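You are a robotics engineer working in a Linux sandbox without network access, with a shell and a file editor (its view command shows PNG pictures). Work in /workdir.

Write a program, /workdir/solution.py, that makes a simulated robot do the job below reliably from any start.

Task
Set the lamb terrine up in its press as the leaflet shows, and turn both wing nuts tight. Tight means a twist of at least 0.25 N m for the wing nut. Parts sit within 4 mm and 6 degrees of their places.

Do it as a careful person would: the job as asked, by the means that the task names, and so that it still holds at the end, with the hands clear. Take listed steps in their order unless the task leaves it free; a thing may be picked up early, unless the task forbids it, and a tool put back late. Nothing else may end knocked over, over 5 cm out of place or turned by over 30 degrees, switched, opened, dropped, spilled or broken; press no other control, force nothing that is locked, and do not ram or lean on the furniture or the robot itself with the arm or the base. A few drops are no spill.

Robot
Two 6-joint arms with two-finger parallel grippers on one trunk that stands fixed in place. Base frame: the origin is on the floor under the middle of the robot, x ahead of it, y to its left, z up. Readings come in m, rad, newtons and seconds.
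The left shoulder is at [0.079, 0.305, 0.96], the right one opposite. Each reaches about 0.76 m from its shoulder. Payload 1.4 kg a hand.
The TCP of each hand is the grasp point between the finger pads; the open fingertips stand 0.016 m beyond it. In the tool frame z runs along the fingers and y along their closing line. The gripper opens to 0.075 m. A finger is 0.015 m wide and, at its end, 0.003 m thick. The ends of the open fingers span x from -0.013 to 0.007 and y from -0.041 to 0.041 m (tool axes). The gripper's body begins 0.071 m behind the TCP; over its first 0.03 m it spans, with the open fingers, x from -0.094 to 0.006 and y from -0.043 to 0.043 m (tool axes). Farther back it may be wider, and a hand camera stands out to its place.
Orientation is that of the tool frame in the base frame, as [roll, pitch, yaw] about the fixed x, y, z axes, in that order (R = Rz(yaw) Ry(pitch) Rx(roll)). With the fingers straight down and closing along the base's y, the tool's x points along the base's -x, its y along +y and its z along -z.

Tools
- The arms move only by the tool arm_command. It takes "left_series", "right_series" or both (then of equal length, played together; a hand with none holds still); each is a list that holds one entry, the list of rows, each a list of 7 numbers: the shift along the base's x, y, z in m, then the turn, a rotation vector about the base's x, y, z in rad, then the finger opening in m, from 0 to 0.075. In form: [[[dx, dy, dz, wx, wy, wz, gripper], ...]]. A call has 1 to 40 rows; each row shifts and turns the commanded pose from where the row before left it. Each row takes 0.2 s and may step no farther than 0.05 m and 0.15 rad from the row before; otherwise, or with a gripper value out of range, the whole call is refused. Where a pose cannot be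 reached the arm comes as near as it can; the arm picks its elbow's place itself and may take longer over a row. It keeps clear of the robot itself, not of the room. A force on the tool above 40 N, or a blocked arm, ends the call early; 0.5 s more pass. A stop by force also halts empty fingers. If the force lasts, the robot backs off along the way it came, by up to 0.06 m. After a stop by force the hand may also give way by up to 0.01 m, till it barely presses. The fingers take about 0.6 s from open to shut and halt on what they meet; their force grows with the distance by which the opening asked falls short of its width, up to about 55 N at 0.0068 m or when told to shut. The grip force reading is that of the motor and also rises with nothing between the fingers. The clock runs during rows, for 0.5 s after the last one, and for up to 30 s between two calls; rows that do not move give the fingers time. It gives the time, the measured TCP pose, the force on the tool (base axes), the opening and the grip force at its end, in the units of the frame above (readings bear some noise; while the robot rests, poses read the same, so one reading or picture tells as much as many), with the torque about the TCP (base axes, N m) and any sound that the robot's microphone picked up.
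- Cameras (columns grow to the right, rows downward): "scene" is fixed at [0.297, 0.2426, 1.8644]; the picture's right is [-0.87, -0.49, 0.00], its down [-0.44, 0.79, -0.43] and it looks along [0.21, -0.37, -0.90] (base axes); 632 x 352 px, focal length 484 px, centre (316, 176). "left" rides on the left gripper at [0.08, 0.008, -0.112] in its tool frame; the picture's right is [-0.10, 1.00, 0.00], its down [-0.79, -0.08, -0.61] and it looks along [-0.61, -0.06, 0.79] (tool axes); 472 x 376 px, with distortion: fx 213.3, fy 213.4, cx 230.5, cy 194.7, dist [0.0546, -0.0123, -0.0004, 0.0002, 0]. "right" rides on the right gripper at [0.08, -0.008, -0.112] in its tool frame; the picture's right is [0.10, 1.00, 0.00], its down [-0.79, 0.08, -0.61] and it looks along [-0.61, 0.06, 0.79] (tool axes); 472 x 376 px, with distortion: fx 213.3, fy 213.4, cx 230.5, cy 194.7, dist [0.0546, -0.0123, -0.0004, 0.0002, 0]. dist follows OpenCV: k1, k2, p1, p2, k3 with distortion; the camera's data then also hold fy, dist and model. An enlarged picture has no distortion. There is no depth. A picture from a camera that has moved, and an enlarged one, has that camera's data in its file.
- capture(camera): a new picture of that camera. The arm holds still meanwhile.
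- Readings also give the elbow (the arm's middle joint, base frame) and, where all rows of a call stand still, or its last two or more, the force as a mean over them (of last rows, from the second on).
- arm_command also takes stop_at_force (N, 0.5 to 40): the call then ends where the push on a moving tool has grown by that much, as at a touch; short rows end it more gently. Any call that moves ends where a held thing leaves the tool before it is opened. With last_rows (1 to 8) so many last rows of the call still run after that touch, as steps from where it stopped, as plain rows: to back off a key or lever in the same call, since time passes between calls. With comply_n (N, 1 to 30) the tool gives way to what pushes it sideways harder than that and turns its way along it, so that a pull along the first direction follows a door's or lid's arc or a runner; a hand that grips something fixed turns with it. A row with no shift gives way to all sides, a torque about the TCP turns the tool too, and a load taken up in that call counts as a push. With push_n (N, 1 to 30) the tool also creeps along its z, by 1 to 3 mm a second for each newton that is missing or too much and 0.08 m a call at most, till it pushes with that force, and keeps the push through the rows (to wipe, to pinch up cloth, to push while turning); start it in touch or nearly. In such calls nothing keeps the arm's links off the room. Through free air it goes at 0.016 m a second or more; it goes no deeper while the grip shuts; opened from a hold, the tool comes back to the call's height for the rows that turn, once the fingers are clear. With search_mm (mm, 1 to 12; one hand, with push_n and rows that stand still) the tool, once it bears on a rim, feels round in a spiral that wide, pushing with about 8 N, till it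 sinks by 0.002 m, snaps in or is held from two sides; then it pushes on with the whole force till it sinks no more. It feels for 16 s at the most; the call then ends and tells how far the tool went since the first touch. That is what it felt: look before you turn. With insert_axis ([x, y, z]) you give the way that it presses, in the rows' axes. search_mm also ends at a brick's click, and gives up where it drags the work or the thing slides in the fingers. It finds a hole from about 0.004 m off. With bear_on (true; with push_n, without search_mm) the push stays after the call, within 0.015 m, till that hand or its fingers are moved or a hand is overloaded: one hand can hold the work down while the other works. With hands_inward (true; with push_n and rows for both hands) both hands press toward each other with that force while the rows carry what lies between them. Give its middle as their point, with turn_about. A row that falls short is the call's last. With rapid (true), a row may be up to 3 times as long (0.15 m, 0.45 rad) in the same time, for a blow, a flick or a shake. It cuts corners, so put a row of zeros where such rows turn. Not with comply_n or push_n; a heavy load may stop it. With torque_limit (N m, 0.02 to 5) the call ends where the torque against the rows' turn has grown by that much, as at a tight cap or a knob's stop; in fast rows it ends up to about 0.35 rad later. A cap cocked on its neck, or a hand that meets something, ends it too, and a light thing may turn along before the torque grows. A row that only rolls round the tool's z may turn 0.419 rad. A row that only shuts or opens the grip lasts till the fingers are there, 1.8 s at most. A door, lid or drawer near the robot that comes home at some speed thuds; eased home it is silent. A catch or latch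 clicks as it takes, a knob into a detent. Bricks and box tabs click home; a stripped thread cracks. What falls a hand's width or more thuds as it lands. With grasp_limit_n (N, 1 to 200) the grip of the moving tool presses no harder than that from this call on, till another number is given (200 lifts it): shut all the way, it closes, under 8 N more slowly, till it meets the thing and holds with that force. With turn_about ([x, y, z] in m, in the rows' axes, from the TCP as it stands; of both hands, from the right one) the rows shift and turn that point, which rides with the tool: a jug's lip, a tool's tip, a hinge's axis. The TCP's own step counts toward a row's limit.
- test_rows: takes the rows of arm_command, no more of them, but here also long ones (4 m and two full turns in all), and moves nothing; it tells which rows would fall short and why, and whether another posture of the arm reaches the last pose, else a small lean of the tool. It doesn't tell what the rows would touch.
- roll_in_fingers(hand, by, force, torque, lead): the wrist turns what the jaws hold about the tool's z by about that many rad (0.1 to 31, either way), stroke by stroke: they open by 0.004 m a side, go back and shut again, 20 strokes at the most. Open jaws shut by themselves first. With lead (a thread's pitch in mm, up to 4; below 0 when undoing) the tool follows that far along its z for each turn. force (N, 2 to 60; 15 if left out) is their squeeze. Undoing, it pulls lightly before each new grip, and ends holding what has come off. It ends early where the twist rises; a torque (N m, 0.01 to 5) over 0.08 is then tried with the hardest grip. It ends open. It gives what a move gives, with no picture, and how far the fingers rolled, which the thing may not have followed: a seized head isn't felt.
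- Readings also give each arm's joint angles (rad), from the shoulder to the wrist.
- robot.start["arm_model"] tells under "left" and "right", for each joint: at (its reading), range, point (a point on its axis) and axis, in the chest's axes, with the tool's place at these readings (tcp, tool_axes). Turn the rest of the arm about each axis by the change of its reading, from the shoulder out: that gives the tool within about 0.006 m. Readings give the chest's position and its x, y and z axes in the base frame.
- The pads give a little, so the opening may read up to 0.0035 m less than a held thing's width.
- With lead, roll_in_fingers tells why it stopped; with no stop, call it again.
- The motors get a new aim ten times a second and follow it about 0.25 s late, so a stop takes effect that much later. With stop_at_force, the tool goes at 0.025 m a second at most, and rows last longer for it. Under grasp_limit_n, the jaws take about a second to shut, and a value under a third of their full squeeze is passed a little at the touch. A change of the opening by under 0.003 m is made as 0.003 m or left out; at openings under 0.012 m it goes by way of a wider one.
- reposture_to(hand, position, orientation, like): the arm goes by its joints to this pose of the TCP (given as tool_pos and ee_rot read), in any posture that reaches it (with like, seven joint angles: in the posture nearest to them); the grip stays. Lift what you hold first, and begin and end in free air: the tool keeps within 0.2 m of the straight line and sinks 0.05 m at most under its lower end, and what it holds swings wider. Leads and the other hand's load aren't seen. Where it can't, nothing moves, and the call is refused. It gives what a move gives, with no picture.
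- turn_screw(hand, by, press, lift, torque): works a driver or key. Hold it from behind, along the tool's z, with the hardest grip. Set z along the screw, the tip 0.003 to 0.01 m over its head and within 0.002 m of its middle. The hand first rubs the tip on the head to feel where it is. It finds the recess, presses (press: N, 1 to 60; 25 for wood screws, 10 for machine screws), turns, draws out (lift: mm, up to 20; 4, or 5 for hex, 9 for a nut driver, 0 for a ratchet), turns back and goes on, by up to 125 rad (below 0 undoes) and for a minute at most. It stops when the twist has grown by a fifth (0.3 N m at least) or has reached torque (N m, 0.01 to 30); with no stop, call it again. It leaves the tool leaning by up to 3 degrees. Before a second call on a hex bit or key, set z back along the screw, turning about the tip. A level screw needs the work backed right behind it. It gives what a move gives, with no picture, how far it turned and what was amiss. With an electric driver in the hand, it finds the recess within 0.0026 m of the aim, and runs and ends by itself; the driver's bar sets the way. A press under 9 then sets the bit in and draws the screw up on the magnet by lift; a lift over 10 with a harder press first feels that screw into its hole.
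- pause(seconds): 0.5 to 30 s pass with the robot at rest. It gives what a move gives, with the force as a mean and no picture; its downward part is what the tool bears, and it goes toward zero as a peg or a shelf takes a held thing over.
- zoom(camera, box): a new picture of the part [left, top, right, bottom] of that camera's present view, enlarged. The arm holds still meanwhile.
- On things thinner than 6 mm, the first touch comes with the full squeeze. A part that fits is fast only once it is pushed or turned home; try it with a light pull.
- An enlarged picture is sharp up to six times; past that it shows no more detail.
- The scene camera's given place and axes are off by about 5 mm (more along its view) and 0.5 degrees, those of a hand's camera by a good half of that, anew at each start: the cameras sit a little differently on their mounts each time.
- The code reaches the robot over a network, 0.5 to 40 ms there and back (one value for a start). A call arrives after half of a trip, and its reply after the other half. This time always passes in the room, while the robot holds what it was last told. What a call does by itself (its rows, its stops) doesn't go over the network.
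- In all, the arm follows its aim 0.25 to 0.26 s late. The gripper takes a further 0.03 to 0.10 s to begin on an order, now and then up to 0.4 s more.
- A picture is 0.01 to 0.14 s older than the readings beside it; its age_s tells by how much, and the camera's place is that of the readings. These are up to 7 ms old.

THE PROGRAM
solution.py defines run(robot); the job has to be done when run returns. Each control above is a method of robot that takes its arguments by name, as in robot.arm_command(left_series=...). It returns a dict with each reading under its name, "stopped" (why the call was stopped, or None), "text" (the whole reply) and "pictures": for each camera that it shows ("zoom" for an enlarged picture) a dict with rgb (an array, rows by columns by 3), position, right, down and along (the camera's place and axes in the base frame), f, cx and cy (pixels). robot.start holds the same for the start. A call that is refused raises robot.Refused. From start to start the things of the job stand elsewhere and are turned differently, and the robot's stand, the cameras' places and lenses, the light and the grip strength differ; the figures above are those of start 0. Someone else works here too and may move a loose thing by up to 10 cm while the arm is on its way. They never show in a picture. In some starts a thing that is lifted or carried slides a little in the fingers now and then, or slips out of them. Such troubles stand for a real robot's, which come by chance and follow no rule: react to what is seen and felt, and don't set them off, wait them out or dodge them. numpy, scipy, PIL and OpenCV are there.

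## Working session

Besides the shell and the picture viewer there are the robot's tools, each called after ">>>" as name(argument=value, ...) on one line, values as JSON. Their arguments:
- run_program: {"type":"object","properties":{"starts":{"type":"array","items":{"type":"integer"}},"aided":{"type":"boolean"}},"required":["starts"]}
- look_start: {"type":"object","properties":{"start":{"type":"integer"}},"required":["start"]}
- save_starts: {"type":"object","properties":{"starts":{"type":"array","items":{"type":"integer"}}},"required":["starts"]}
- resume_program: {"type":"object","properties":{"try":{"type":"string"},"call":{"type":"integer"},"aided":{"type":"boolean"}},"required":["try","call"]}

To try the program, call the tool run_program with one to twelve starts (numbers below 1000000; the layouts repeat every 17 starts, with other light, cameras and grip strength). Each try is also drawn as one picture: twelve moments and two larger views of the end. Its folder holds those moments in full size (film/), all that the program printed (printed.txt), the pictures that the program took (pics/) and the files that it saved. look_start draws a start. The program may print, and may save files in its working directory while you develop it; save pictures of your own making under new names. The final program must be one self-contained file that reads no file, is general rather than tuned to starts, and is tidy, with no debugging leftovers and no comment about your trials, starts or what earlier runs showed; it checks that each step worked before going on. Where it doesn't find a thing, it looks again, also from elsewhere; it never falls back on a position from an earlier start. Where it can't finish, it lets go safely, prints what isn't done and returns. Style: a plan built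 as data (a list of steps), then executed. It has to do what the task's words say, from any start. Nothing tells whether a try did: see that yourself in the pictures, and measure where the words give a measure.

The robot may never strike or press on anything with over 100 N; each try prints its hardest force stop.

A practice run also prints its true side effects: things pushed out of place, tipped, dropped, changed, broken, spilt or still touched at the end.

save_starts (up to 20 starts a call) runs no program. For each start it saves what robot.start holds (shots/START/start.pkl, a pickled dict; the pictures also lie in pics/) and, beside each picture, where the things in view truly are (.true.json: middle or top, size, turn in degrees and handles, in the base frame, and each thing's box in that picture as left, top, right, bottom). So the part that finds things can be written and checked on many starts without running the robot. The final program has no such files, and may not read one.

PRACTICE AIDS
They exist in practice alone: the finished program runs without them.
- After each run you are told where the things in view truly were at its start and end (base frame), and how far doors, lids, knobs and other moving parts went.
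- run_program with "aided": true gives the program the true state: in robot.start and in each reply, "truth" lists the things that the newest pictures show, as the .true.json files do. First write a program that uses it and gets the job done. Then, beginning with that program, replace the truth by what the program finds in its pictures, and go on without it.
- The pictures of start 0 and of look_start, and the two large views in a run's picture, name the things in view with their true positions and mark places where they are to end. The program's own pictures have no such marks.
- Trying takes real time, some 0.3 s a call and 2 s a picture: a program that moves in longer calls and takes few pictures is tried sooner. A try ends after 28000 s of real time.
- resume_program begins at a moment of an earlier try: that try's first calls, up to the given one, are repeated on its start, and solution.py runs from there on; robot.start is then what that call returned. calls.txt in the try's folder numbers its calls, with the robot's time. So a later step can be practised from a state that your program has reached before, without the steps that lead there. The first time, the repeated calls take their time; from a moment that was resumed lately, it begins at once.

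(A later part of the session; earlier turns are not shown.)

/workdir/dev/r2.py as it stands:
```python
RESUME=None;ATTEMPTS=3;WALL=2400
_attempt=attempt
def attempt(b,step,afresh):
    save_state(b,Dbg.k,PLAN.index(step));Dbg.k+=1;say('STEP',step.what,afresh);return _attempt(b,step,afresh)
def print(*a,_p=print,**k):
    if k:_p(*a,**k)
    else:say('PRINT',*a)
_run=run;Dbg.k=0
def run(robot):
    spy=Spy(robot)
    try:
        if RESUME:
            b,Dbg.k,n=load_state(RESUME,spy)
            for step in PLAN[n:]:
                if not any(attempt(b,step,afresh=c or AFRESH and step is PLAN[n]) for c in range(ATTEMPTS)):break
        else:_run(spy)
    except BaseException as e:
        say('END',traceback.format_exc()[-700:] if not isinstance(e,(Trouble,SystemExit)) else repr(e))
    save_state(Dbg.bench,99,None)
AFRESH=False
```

View /tmp/v.png

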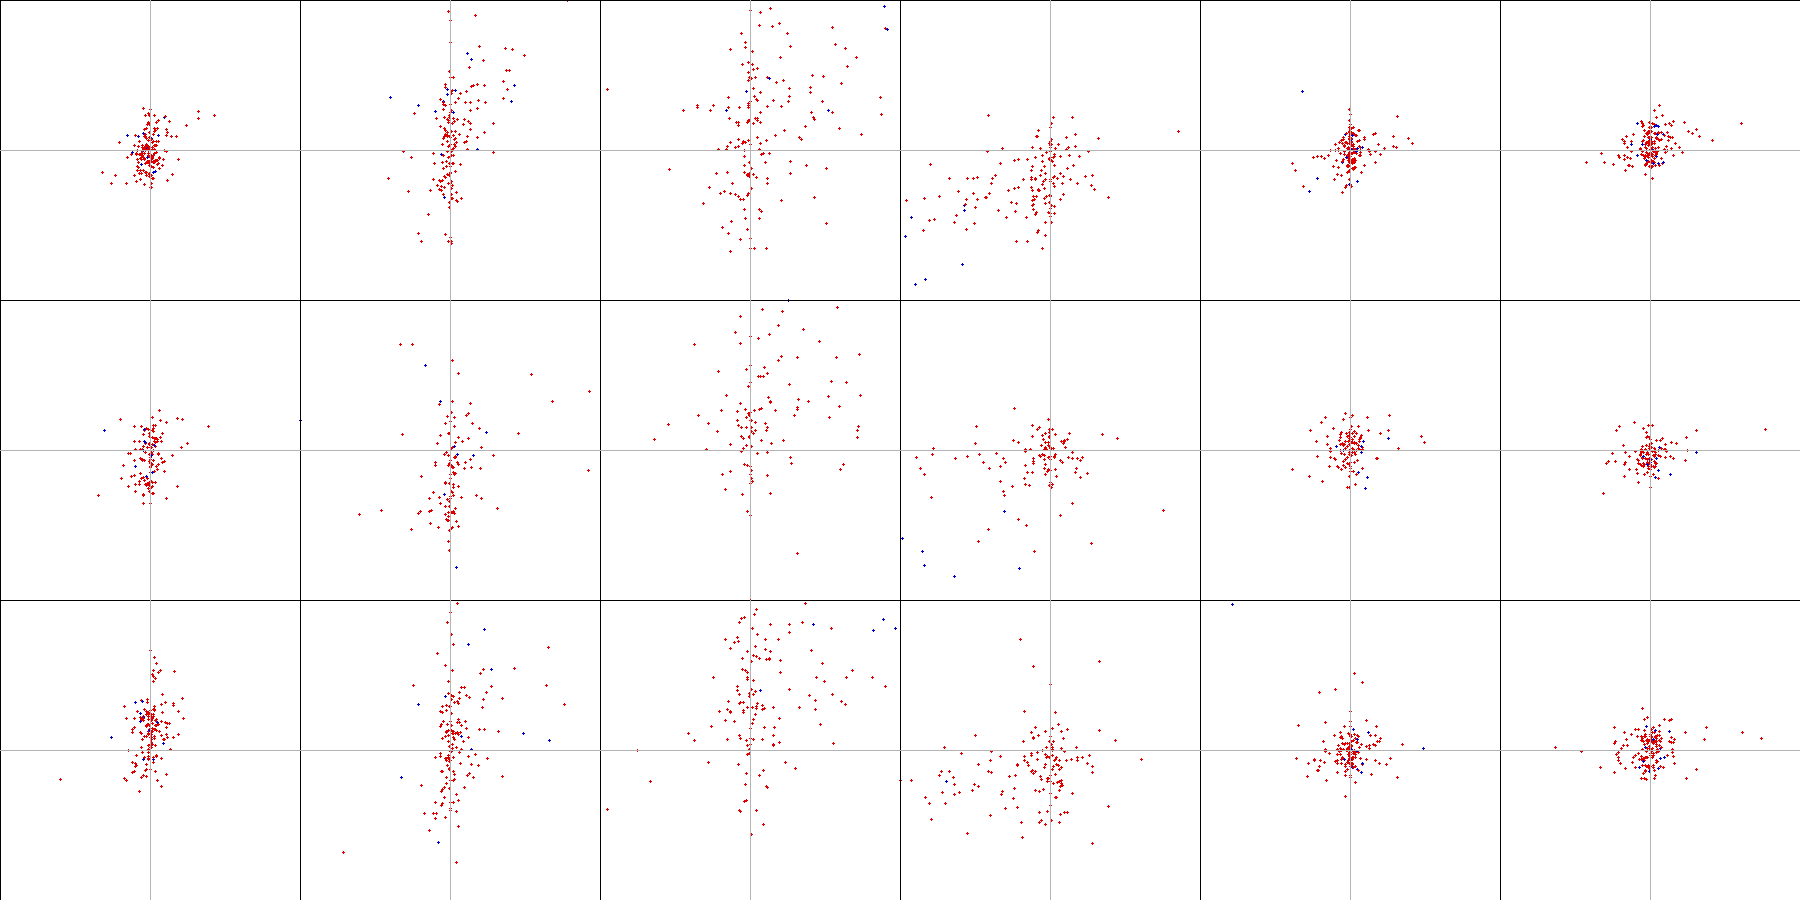

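```bash
cd /workdir; wc -l dev/[a-l]_*.py dev/r2.py dev/dbg.py; ls runs | tail -20
```

```text
   119 dev/a_geom.py
   160 dev/b_shape.py
   240 dev/c_parts.py
   247 dev/d_view.py
   218 dev/e_arm.py
   202 dev/f_belief.py
   103 dev/g_find.py
   307 dev/h_bench.py
   326 dev/i_plan.py
   394 dev/j_skills.py
   119 dev/k_nuts.py
    51 dev/l_main.py
    20 dev/r2.py
    98 dev/dbg.py
  2604 total
012_start0
013_start0
014_start12
015_start0
015_start1
015_start12
015_start3
015_start7
016_start1
016_start12
017_start12
018_start1
018_start12
018_start3
018_start7
019_start1
019_start10
019_start12
019_start3
019_start7
```

```bash
cd /workdir/dev; cat a_geom.py b_shape.py c_parts.py
```

```text
"""Sets a terrine up in its press and tightens the two wing nuts."""
import collections
import contextlib
import functools
import itertools

import cv2
import numpy as np
from scipy.linalg import block_diag
from scipy.spatial import ConvexHull
from scipy.spatial.transform import Rotation

# ---------------------------------------------------------------- poses

X_AXIS, Y_AXIS, UP = np.eye(3)
ORIGIN = np.zeros(3)
MM = 0.001
DEG = np.pi / 180


def unit(v):
    v = np.asarray(v, float)
    return v / (np.linalg.norm(v, axis=-1, keepdims=True) + 1e-12)


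def skew(v):
    return np.array([[0.0, -v[2], v[1]], [v[2], 0.0, -v[0]], [-v[1], v[0], 0.0]])


def turn(vector):
    """The rotation matrix of a rotation vector."""
    return cv2.Rodrigues(np.asarray(vector, float))[0]


def turn_vector(matrix):
    return Rotation.from_matrix(matrix).as_rotvec()


def pose(position=(0, 0, 0), rotation=None):
    """A pose, or an array of poses, as 4 by 4 matrices."""
    rotation = np.eye(3) if rotation is None else rotation
    out = np.zeros(np.broadcast_shapes(np.shape(position)[:-1], np.shape(rotation)[:-2]) + (4, 4))
    out[..., :3, :3], out[..., :3, 3], out[..., 3, 3] = rotation, position, 1
    return out


def flat_pose(x, y, z, yaw):
    return pose((x, y, z), turn(UP * yaw))


def inverse(a):
    back = np.swapaxes(a[..., :3, :3], -1, -2)
    return pose(-(back @ a[..., :3, 3:])[..., 0], back)


def apply(a, points):
    """Points of a pose's own frame in the outer frame; for an array of poses, all points for each pose."""
    offset = a[:3, 3] if a.ndim == 2 else a[..., None, :3, 3]
    return np.asarray(points) @ np.swapaxes(a[..., :3, :3], -1, -2) + offset


def nudged(a, step, about=None):
    """Pose a, turned by step[3:] about its origin or the given point, and shifted by step[:3]."""
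    rotation, about = turn(step[3:]), a[:3, 3] if about is None else about
    return pose(about + rotation @ (a[:3, 3] - about) + step[:3], rotation @ a[:3, :3])


def turned(vector, about=ORIGIN):
    return nudged(np.eye(4), np.r_[ORIGIN, vector], np.asarray(about, float))


def shifted(a, offset):
    return pose(a[..., :3, 3] + offset, a[..., :3, :3])


def lifted(a, rise):
    return shifted(a, UP * rise)


def backed(tool, distance):
    return tool @ pose(-UP * distance)


def difference(a, b):
    """The step that nudges pose b onto pose a."""
    return np.r_[a[:3, 3] - b[:3, 3], turn_vector(a[:3, :3] @ b[:3, :3].T)]


def yaw_of(a):
    return np.arctan2(a[1, 0], a[0, 0])


def tilt_of(a):
    return np.arccos(np.clip(a[2, 2], -1, 1))


def wrap(angle, period=2 * np.pi):
    return (angle + period / 2) % period - period / 2


def twist_about(point, axes=np.eye(3)):
    """Maps a step (shift, turn about the point), given in these axes, to a twist about the origin."""
    out = np.zeros((6, 6))
    out[:3, :3] = out[3:, 3:] = axes
    out[:3, 3:] = skew(point) @ axes
    return out


def align(a, b):
    """The smallest rotation that takes direction a to direction b."""
    axis = np.cross(a, b)
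    return turn(unit(axis) * np.arctan2(np.linalg.norm(axis), np.dot(a, b)))


def spread_of(shift, angle):
    """Six standard deviations from those of a shift (mm) and of a turn (degrees), each one or three numbers."""
    return np.r_[np.broadcast_to(shift, 3) * MM, np.broadcast_to(angle, 3) * DEG]



# ---------------------------------------------------------------- shapes

CREASE, OUTLINE, INNER, LIMB = range(4)


class Shape:
    """A rigid thing in its own frame: sampled edges for the cameras, convex solids for cover and clearance."""

    def __init__(self, spacing):
        self.spacing = spacing
        self.rows, self.solids = [], []

    def sample(self, point, tangent, face_a, face_b, radius, kind, weight):
        self.rows.append(np.r_[point, unit(tangent), unit(face_a), unit(face_b), radius, kind, weight])

    def line(self, a, b, face_a, face_b, radius=0.0, kind=CREASE, weight=1.0, spacing=None):
        """A straight edge between two faces; a and b lie on the axis of its rounding."""
        a, b = np.asarray(a, float), np.asarray(b, float)
        count = max(1, round(np.linalg.norm(b - a) / (spacing or self.spacing) + 0.013))
        for share in (np.arange(count) + 0.5) / count:
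            self.sample(a + share * (b - a), b - a, face_a, face_b, radius, kind, weight)

    def ring(self, centre, radius, facing, side=1, fillet=0.0, kind=CREASE, weight=1.0, count=24):
        """A circular edge between a face that looks up or down and a wall that looks out or in."""
        for angle in np.arange(count) * 2 * np.pi / count:
            out = np.array([np.cos(angle), np.sin(angle), 0.0])
            point = centre + out * (radius - side * fillet) - UP * facing * fillet
            wall = out * side if side else UP * facing
            self.sample(point, np.cross(UP, out), UP * facing, wall, fillet, kind, weight)

    def frame(self, centre, length, width, corner, facing, side=1, fillet=0.0, kind=CREASE, weight=1.0):
        """The same for a rectangle with rounded corners."""
        half = np.array([length / 2, width / 2, 0.0])
        centre = np.asarray(centre, float) - UP * facing * fillet
        for out in (X_AXIS, Y_AXIS, -X_AXIS, -Y_AXIS):
            along = np.cross(UP, out)
            middle = centre + out * (abs(out @ half) - side * fillet)
            reach = along * (abs(along @ half) - corner)
            wall = out * side if side else UP * facing
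            self.line(middle - reach, middle + reach, UP * facing, wall, fillet, kind, weight)

    def rod(self, centre, radius, low, high, weight=1.0, spacing=None):
        """The two sides of an upright cylinder."""
        for sign in (1, -1):
            self.line(centre + UP * low, centre + UP * high, UP, UP, sign * radius, LIMB, weight, spacing)

    def box(self, centre, length, width, low, high, corner=0.0, fillet=0.0, foot=1.0, solid=True):
        centre = np.asarray(centre, float)
        self.frame(centre + UP * high, length, width, corner, 1, 1, fillet)
        if foot:
            self.frame(centre + UP * low, length, width, corner, -1, 1, fillet, weight=foot)
        for sx in (1, -1):
            for sy in (1, -1):
                axis = centre + [sx * (length / 2 - corner), sy * (width / 2 - corner), 0]
                self.line(axis + UP * (low + fillet), axis + UP * (high - fillet), X_AXIS * sx, Y_AXIS * sy,
                          corner, OUTLINE)
        if solid:
            self.block(centre, length, width, low, high)

    def block(self, centre, length, width, low, high):
        self.solid([np.add(centre, [x * length / 2, y * width / 2, z])
                    for x in (1, -1) for y in (1, -1) for z in (low, high)])

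    def drum(self, centre, radius, low, high):
        self.solid([np.add(centre, [radius * np.cos(a), radius * np.sin(a), z])
                    for a in np.arange(10) * np.pi / 5 for z in (low, high)])

    def walls(self, length, width, thickness, low, high):
        for sign in (1, -1):
            self.block([0, sign * (width - thickness) / 2, 0], length, thickness, low, high)
            self.block([sign * (length - thickness) / 2, 0, 0], thickness, width, low, high)

    def solid(self, corners):
        corners = np.array(corners, float)
        self.solids.append((corners, np.unique(ConvexHull(corners).equations.round(7), axis=0)))

    def finish(self, grain=0.008):
        rows = np.array(self.rows).reshape(-1, 15)
        self.point, self.tangent, self.face_a, self.face_b = (rows[:, k:k + 3] for k in (0, 3, 6, 9))
        self.radius, self.kind, self.weight = rows[:, 12:].T
        self.corners = np.vstack([corners for corners, _ in self.solids])
        self.low, self.high = self.corners.min(0), self.corners.max(0)
        self.middle = (self.low + self.high) / 2
        self.size = np.linalg.norm(self.high - self.low)
        skin = [self.corners]
        for corners, _ in self.solids:
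            faces = ConvexHull(corners).simplices
            for a, b in corners[np.unique(np.sort(np.r_[faces[:, :2], faces[:, 1:], faces[:, ::2]]), axis=0)]:
                skin.append(np.linspace(a, b, int(np.linalg.norm(b - a) / grain) + 2))
        skin = np.vstack(skin)
        first = np.unique(np.floor(skin / grain), axis=0, return_index=True)[1]
        self.skin = skin[np.union1d(first, np.arange(len(self.corners)))]
        self.hull = self.corners[ConvexHull(self.corners).vertices]
        return self

    def edges(self, eye):
        """Indices and places of the edge samples that face an eye, and which of them are outlines."""
        ray = eye - self.point
        across = unit(np.cross(self.tangent, ray))
        bisector = unit(self.face_a + self.face_b)
        outward = across * np.sign(np.sum(across * bisector, 1) + 1e-9)[:, None]
        a, b = (np.sum(face * ray, 1) > 0 for face in (self.face_a, self.face_b))
        outline = (a != b) | (self.kind == LIMB)
        offset = np.where((self.kind == LIMB)[:, None], across, np.where(outline[:, None], outward, bisector))
        shown = np.select([self.kind == CREASE, self.kind == OUTLINE, self.kind == INNER], [a | b, a != b, a & b], True)
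        shown &= np.abs(np.sum(unit(ray) * self.tangent, 1)) < 0.97
        index = np.flatnonzero(shown)
        return index, (self.point + offset * self.radius[:, None])[index], outline[index]

    def covers(self, points, eye, grow):
        """Which of the points this shape hides from the eye."""
        hidden = np.zeros(len(points), bool)
        ray = eye - points
        for _, planes in self.solids:
            start = points @ planes[:, :3].T + planes[:, 3] - np.reshape(grow, (-1, 1))
            slope = ray @ planes[:, :3].T
            crossing = -start / np.where(np.abs(slope) < 1e-12, 1e-12, slope)
            enter = np.where(slope < 0, crossing, 0).max(1)
            leave = np.where(slope >= 0, crossing, 1).min(1)
            hidden |= np.maximum(enter, 0) < np.minimum(leave, 1)
        return hidden

    def distance(self, points, within):
        """A lower bound of each point's distance from the shape, up to a limit; below zero inside it."""
        out = np.full(points.shape[:-1], within)
        near = ((points > self.low - within) & (points < self.high + within)).all(-1)
        if near.any():
            points = points[near]
            out[near] = np.min([(points @ planes[:, :3].T + planes[:, 3]).max(-1) for _, planes in self.solids], axis=0)
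        return np.minimum(out, within)

    def top(self, place, points):
        """The height of the placed shape's top over each of the points; zero beside it."""
        out = np.zeros(len(points))
        for corners, planes in self.solids:
            corners = apply(place, corners)
            near = np.flatnonzero(((points[:, :2] > corners.min(0)[:2]) & (points[:, :2] < corners.max(0)[:2])).all(1))
            normals = planes[:, :3] @ place[:3, :3].T
            slope = np.where(np.abs(normals[:, 2]) < 1e-9, 1e-9, normals[:, 2])
            crossing = -((points[near] * [1, 1, 0] - place[:3, 3]) @ normals.T + planes[:, 3]) / slope
            upper, lower = crossing[:, slope > 0].min(1), crossing[:, slope < 0].max(1)
            out[near] = np.maximum(out[near], np.where(upper > lower, upper, 0))
        return out


def clearance(shape, places, others, within=0.02):
    """For each place of a shape, its distance from the nearest of the other placed shapes, up to a limit."""
    out = np.full(len(places), within)
    for other, other_place in others:
        relative = inverse(other_place) @ places
        hull = apply(relative, shape.hull)
        near = np.flatnonzero(((hull.max(1) > other.low - within) & (hull.min(1) < other.high + within)).all(1))
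        if len(near):
            gap = other.distance(apply(relative[near], shape.skin), within).min(1)
            gap = np.minimum(gap, shape.distance(apply(inverse(relative[near]), other.skin), within).min(1))
            out[near] = np.minimum(out[near], gap)
    return out


# ---------------------------------------------------------------- the things

TABLE = 0.73
BOARD = 0.01
POST, POST_TOP = 0.11, 0.172
FEET = np.array([(x, y, 0) for y in (0.047, -0.047) for x in (0.112, -0.112)])
FINGERTIP = 0.016
WIDE_OPEN, EMPTY = 0.075, 0.0004

# Colours in (log red/green, log blue/green): the middle, the width, and how far a window's glare may shift them.
GLARE = np.float32([-0.55, 0.83])
GREEN = (-0.22, -0.02), (0.14, 0.18), 0.26
BLUE = (-0.42, 0.55), (0.4, 0.35), 0.01
BRASS = (0.22, -0.75), (0.17, 0.22), 0.42
PINE = (0.22, -0.28), (0.1, 0.14), 0.2
WALNUT = (0.3, -0.24), (0.11, 0.15), 0.33
MEAT = (0.36, -0.17), (0.12, 0.13), 0.18
STEEL = (-0.03, 0.05), (0.18, 0.18), 0.22


def add_fittings(shape):
    """The pegs and rails on the parts board."""
    for y in (0.025, 0.085):
        shape.drum(Y_AXIS * y, 0.003, BOARD, BOARD + 0.016)
        shape.block(Y_AXIS * (y - 0.12), 0.036, 0.008, BOARD, BOARD + 0.008)
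    return shape


def board_shape(depth, fitted):
    shape = Shape(0.006)
    shape.box(ORIGIN, depth, 0.27, 0, BOARD, 0.002, 0.001, foot=0.5)
    return (add_fittings(shape) if fitted else shape).finish(0.012)


def blocks_shape(*spans):
    """Plain blocks, each given by its lowest and highest corner."""
    shape = Shape(1)
    for low, high in spans:
        shape.solid(list(itertools.product(*zip(low, high))))
    return shape.finish(0.03)


def base_shape():
    shape = Shape(0.005)
    shape.box(ORIGIN, 0.26, 0.125, 0.003, 0.025, 0.003, 0.0018, foot=0.4)
    for foot in FEET:
        shape.block(foot, 0.008, 0.008, 0, 0.003)
    for sign in (1, -1):
        foot = X_AXIS * sign * POST
        shape.rod(foot, 0.004, 0.034, POST_TOP - 0.031)
        shape.rod(foot, 0.0038, POST_TOP - 0.029, POST_TOP - 0.001, spacing=0.002)
        shape.ring(foot + UP * POST_TOP, 0.0039, 1, fillet=0.0012, kind=OUTLINE, count=16)
        shape.drum(foot, 0.004, 0.025, POST_TOP)
        shape.drum(foot, 0.0075, 0.025, 0.0305)
        for x, y in ((0.05, 0.0495), (0.05, -0.0495), (0.0925, 0.025), (0.0925, -0.025)):
            stud = np.array([sign * x, y, 0.0])
            shape.rod(stud, 0.0035, 0.025, 0.029, spacing=0.002)
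            shape.ring(stud + UP * 0.025, 0.0035, -1, kind=OUTLINE, weight=0.6, count=8)
            shape.block(stud, 0.006, 0.006, 0.025, 0.031)
    return shape.finish()


def pan_shape():
    shape = Shape(0.004)
    shape.frame(UP * 0.016, 0.175, 0.089, 0.008, 1, 1, 0.0005)
    shape.frame(UP * 0.016, 0.171, 0.085, 0.007, 1, -1, 0.0005)
    shape.frame(ORIGIN, 0.175, 0.089, 0.008, -1, 1, 0.002, weight=0.5)
    shape.walls(0.175, 0.089, 0.002, 0, 0.016)
    shape.block(ORIGIN, 0.175, 0.089, 0, 0.005)
    for sign in (1, -1):
        for rib in ((Y_AXIS * sign * 0.032, 0.075, 0.003), (X_AXIS * sign * 0.078, 0.003, 0.038)):
            shape.box(*rib, 0.005, 0.009, 0, 0.0012, foot=0)
            shape.frame(rib[0] + UP * 0.005, *rib[1:], 0, -1, weight=0.6)
    return shape.finish()


def mould_shape():
    shape = Shape(0.004)
    shape.box(ORIGIN, 0.15, 0.058, 0, 0.06, 0.005, 0.001, foot=0.5, solid=False)
    shape.frame(UP * 0.06, 0.144, 0.052, 0.004, 1, -1, 0.0005)
    shape.frame(UP * 0.046, 0.144, 0.052, 0.004, 1, -1, 0, INNER, 0.7)
    shape.walls(0.15, 0.058, 0.003, 0, 0.06)
    shape.block(ORIGIN, 0.15, 0.058, 0, 0.046)
    return shape.finish()


def plate_shape():
    shape = Shape(0.004)
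    shape.box(ORIGIN, 0.142, 0.05, 0, 0.008, 0.002, 0.001, foot=0.7)
    shape.box(ORIGIN, 0.1, 0.023, 0.008, 0.036, 0.002, 0.001, foot=0)
    shape.frame(UP * 0.008, 0.1, 0.023, 0.002, 1, 1, 0, INNER, 0.7)
    return shape.finish()


def beam_shape():
    shape = Shape(0.004)
    shape.box(ORIGIN, 0.25, 0.03, 0, 0.016)
    for sign in (1, -1):
        shape.ring(np.array([sign * POST, 0, 0.016]), 0.0045, 1, 0, count=20)
        shape.ring(np.array([sign * POST, 0, 0]), 0.0045, -1, 0, count=20)
    return shape.finish()


def add_tube(shape, radius, bore, height, fillet):
    for z, facing in ((height, 1), (0.0, -1)):
        shape.ring(UP * z, radius, facing, 1, fillet, count=32)
        shape.ring(UP * z, bore, facing, 0, count=20)
    shape.rod(ORIGIN, radius, fillet, height - fillet)
    shape.drum(ORIGIN, radius, 0, height)


def tube_shape(*sizes):
    shape = Shape(0.0015)
    add_tube(shape, *sizes)
    return shape.finish(0.004)


def nut_shape():
    shape = Shape(0.0018)
    add_tube(shape, 0.008, 0.0042, 0.0105, 0.0004)
    wing = np.array([(5.3, 2.0), (8.3, 2.5), (14, 3.9), (20.6, 10.4), (21.5, 13), (20.7, 17.4), (19.3, 19.1),
                     (17.2, 19.8), (10.3, 17.6), (5.3, 10.6)]) * MM
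    for sign in (1, -1):
        rim = np.c_[sign * wing[:, 0], np.zeros(len(wing)), wing[:, 1]]
        for side in (Y_AXIS, -Y_AXIS):
            for a, b in zip(rim[1:], rim[2:]):
                shape.line(a + side * 0.0018, b + side * 0.0018, side, np.cross(Y_AXIS, b - a) * sign)
        for k in (4, 6):
            faces = (np.cross(Y_AXIS, rim[j + 1] - rim[j]) * sign for j in (k - 1, k))
            shape.line(rim[k] - Y_AXIS * 0.0018, rim[k] + Y_AXIS * 0.0018, *faces, kind=OUTLINE)
        shape.solid(np.r_[rim + Y_AXIS * 0.0018, rim - Y_AXIS * 0.0018])
    return shape.finish(0.004)


def add_fingers(shape, half):
    # Along the finger: its z, the x of its trailing edge and its thickness.
    sections = np.array([(16, -6.1, 2.9), (-11.4, -30.9, 7.6), (-48, -69, 22.5), (-72, -94, 22.5)]) * MM
    outline = np.array([(5.3, 15.4, -30.5), (5.15, 7.63, -11.4), (4.95, 2.86, 16), (4.95, 0.1, 16), (-6.1, 0.05, 16),
                        (-25.1, 0.15, -5)]) * MM + Y_AXIS * half
    for sign in (1, -1):
        for pair in (sections[:2], sections[1:]):
            shape.solid([(x, sign * (half + y), z) for z, back, thick in pair for x in (back, 0.0051) for y in (0, thick)])
        for a, b, spacing in zip(outline, outline[1:], (1.5, 1, 0.25, 1, 1.5)):
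            shape.line(a * [1, sign, 1], b * [1, sign, 1], X_AXIS, X_AXIS, spacing=spacing * MM)


@functools.lru_cache(maxsize=None)
def gripper_shape(gap_mm=None, outer=True):
    """The hand in its tool frame: with fingers if a gap is given, and if outer with its camera, wrist and a margin."""
    shape, margin = Shape(0.001), 0.003 * outer
    if gap_mm is not None:
        add_fingers(shape, gap_mm * MM / 2)
    shape.block(X_AXIS * -0.044, 0.1 + 2 * margin, 0.086 + 2 * margin, -0.101, -0.071 + margin)
    shape.drum(X_AXIS * -0.044, 0.034 + margin, -0.17, -0.101)
    if outer:
        shape.block(X_AXIS * -0.044, 0.1, 0.09, -0.26, -0.17)
        shape.block(X_AXIS * 0.04, 0.07, 0.03, -0.14, -0.118)
        shape.solid([(x * MM, y, z * MM) for x, z in ((95, -98), (64, -122), (111, -119), (80, -143))
                     for y in (0.026, -0.026)])
    return shape.finish(0.012)


class Grasp:
    """A way to hold a thing: the tool's pose in the thing's frame, with the point that the pads meet at."""

    def __init__(self, tool, point, width, opening, cost):
        self.tool, self.point, self.width, self.opening, self.cost = tool, np.array(point, float), width, opening, cost
        self.pinch = apply(inverse(tool), self.point)


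def pinches(points, width, opening, leans, depths, closing=Y_AXIS, cost=0.0, lean_cost=0.3, above=UP):
    """Grasps from above at these points, leaning about the closing line, with the tips so deep past the point."""
    grasps = []
    for point, lean, depth, sign in itertools.product(points, leans, depths, (1, -1)):
        along = turn(closing * lean * DEG) @ -above
        rotation = np.c_[np.cross(sign * closing, along), sign * closing, along]
        tool = pose(np.array(point) + along * (depth - FINGERTIP), rotation) @ pose(X_AXIS * (0.0005 + 0.2 * depth))
        price = cost + lean_cost * (lean / 45) ** 2 + 8 * abs(point[0]) + 250 * (max(depths) - depth)
        grasps.append(Grasp(tool, point, width, opening, price))
    return grasps


class Kind:
    """What all things of one sort share: shape, colour, symmetry, ways to lie and to be held, and load on a hand."""

    def __init__(self, shape, colour, paint, spins=2, flips=False, rolls=(0,), grasps=(), load=0.02, skews=(), rocks=()):
        self.shape, self.colour, self.grasps, self.load = shape, colour, list(grasps), load
        # By how many degrees the closing line may be askew, and by how many a thing that is set down rights itself.
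        self.skews, self.rocks = skews, rocks
        self.paint = np.array(list(itertools.product(*paint))) * MM
        self.round, self.small = spins > 2, shape.size < 0.06
        self.rests = [turned(X_AXIS * roll * DEG) for roll in rolls]
        overturns = [np.eye(4), turned(X_AXIS * np.pi, shape.middle)][:1 + flips]
        self.symmetries = np.array([over @ turned(UP * 2 * np.pi * k / spins) for over in overturns for k in range(spins)])

    def support(self, contour, place):
        """How well a view bears out a thing of this kind at a place in the camera's frame (0 to 1)."""
        if not self.small:
            return contour.support()
        paint = contour.view.project(apply(place, self.paint))
        return contour.support() * min(1.0, 0.3 + 1.2 * contour.view.likeness(paint, self.colour).mean())


def make_kinds():
    def row(half, count):
        return np.linspace(-half, half, count)

    def along(offsets, z):
        return [(x * MM, 0, z * MM) for x in offsets]

    leans = range(-40, 41, 10)
    base = base_shape()
    posts = [grasp for heading in range(-60, 61, 10) for grasp in pinches(
        [(POST, 0, 0.125), (POST, 0, 0.105)], 0.008, 0.045, range(-85, 86, 5), [0.016], turn(UP * heading * DEG)[0],
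        lean_cost=0)]
    room = clearance(gripper_shape(45), np.array([grasp.tool for grasp in posts]), [(base, np.eye(4))])
    posts = list(itertools.compress(posts, room > 0.012))
    tips = pinches(along([0], 14), 0.043, 0.057, range(-130, 131, 10), [0.004, 0.0025], X_AXIS, lean_cost=0.05)
    hub = [grasp for side in (Y_AXIS, -Y_AXIS) for grasp in pinches(
        [side * 0.005 + UP * 0.0053], 0.0105, 0.021, range(-30, 31, 10), [0.004, 0.002], UP, 0.3, above=side)]
    return {
        "mould board": Kind(board_shape(0.22, False), PINE, (row(104, 6), row(129, 6), [10])),
        "parts board": Kind(board_shape(0.2, True), PINE, (row(94, 6), row(129, 6), [10]), spins=1),
        "base": Kind(base, GREEN, (row(120, 6), row(55, 4), [25]), load=1.075, grasps=posts),
        "pan": Kind(pan_shape(), STEEL, (row(70, 5), row(24, 3), [5]), load=0.2, skews=(5, 10, 15), grasps=pinches(
            [(x, 0.0435, 0.012) for x in (0, 0.012, -0.012)], 0.002, 0.013, leans, [0.0045])),
        "mould": Kind(mould_shape(), MEAT, (row(60, 6), row(14, 3), [46]), load=0.5, skews=(5, 10), grasps=pinches(
            along([0, 6, 12, 24], 50), 0.058, WIDE_OPEN, leans, [0.012])),
        "plate": Kind(plate_shape(), WALNUT, (row(44, 6), row(7, 3), [36]), load=0.1, skews=(6, 12), grasps=pinches(
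            along([0, 6, 15, 30], 29), 0.023, 0.038, leans, [0.01])),
        "beam": Kind(beam_shape(), WALNUT, (row(95, 8), row(10, 3), [16]), flips=True, rolls=(0, 30), load=0.1,
                     skews=(5, 10, 15), grasps=pinches(along([0, 30, 55], 9), 0.03, 0.045, leans, [0.006, 0.004])),
        "spring": Kind(tube_shape(0.0088, 0.0055, 0.03, 0.0005), BLUE, (row(5, 2), row(5, 2), [5, 15, 25]), 24, True,
                       (0, 90, 65), pinches(along([0], 20), 0.018, 0.03, range(0, 91, 10), [0.006, 0.004]), rocks=(5, 10)),
        "washer": Kind(tube_shape(0.012, 0.0043, 0.003, 0.0002), STEEL, (row(6, 2), row(6, 2), [3]), 24, True,
                       grasps=pinches(along([0], 1.5), 0.024, 0.036, range(0, 51, 10), [0.004, 0.0008, -0.0003])),
        "nut": Kind(nut_shape(), BRASS, ([-16, -13, -10, 10, 13, 16], [0], [9, 13]), rolls=(0, 90), grasps=tips + hub,
                    skews=(5,), rocks=(8, 16)),
    }
```

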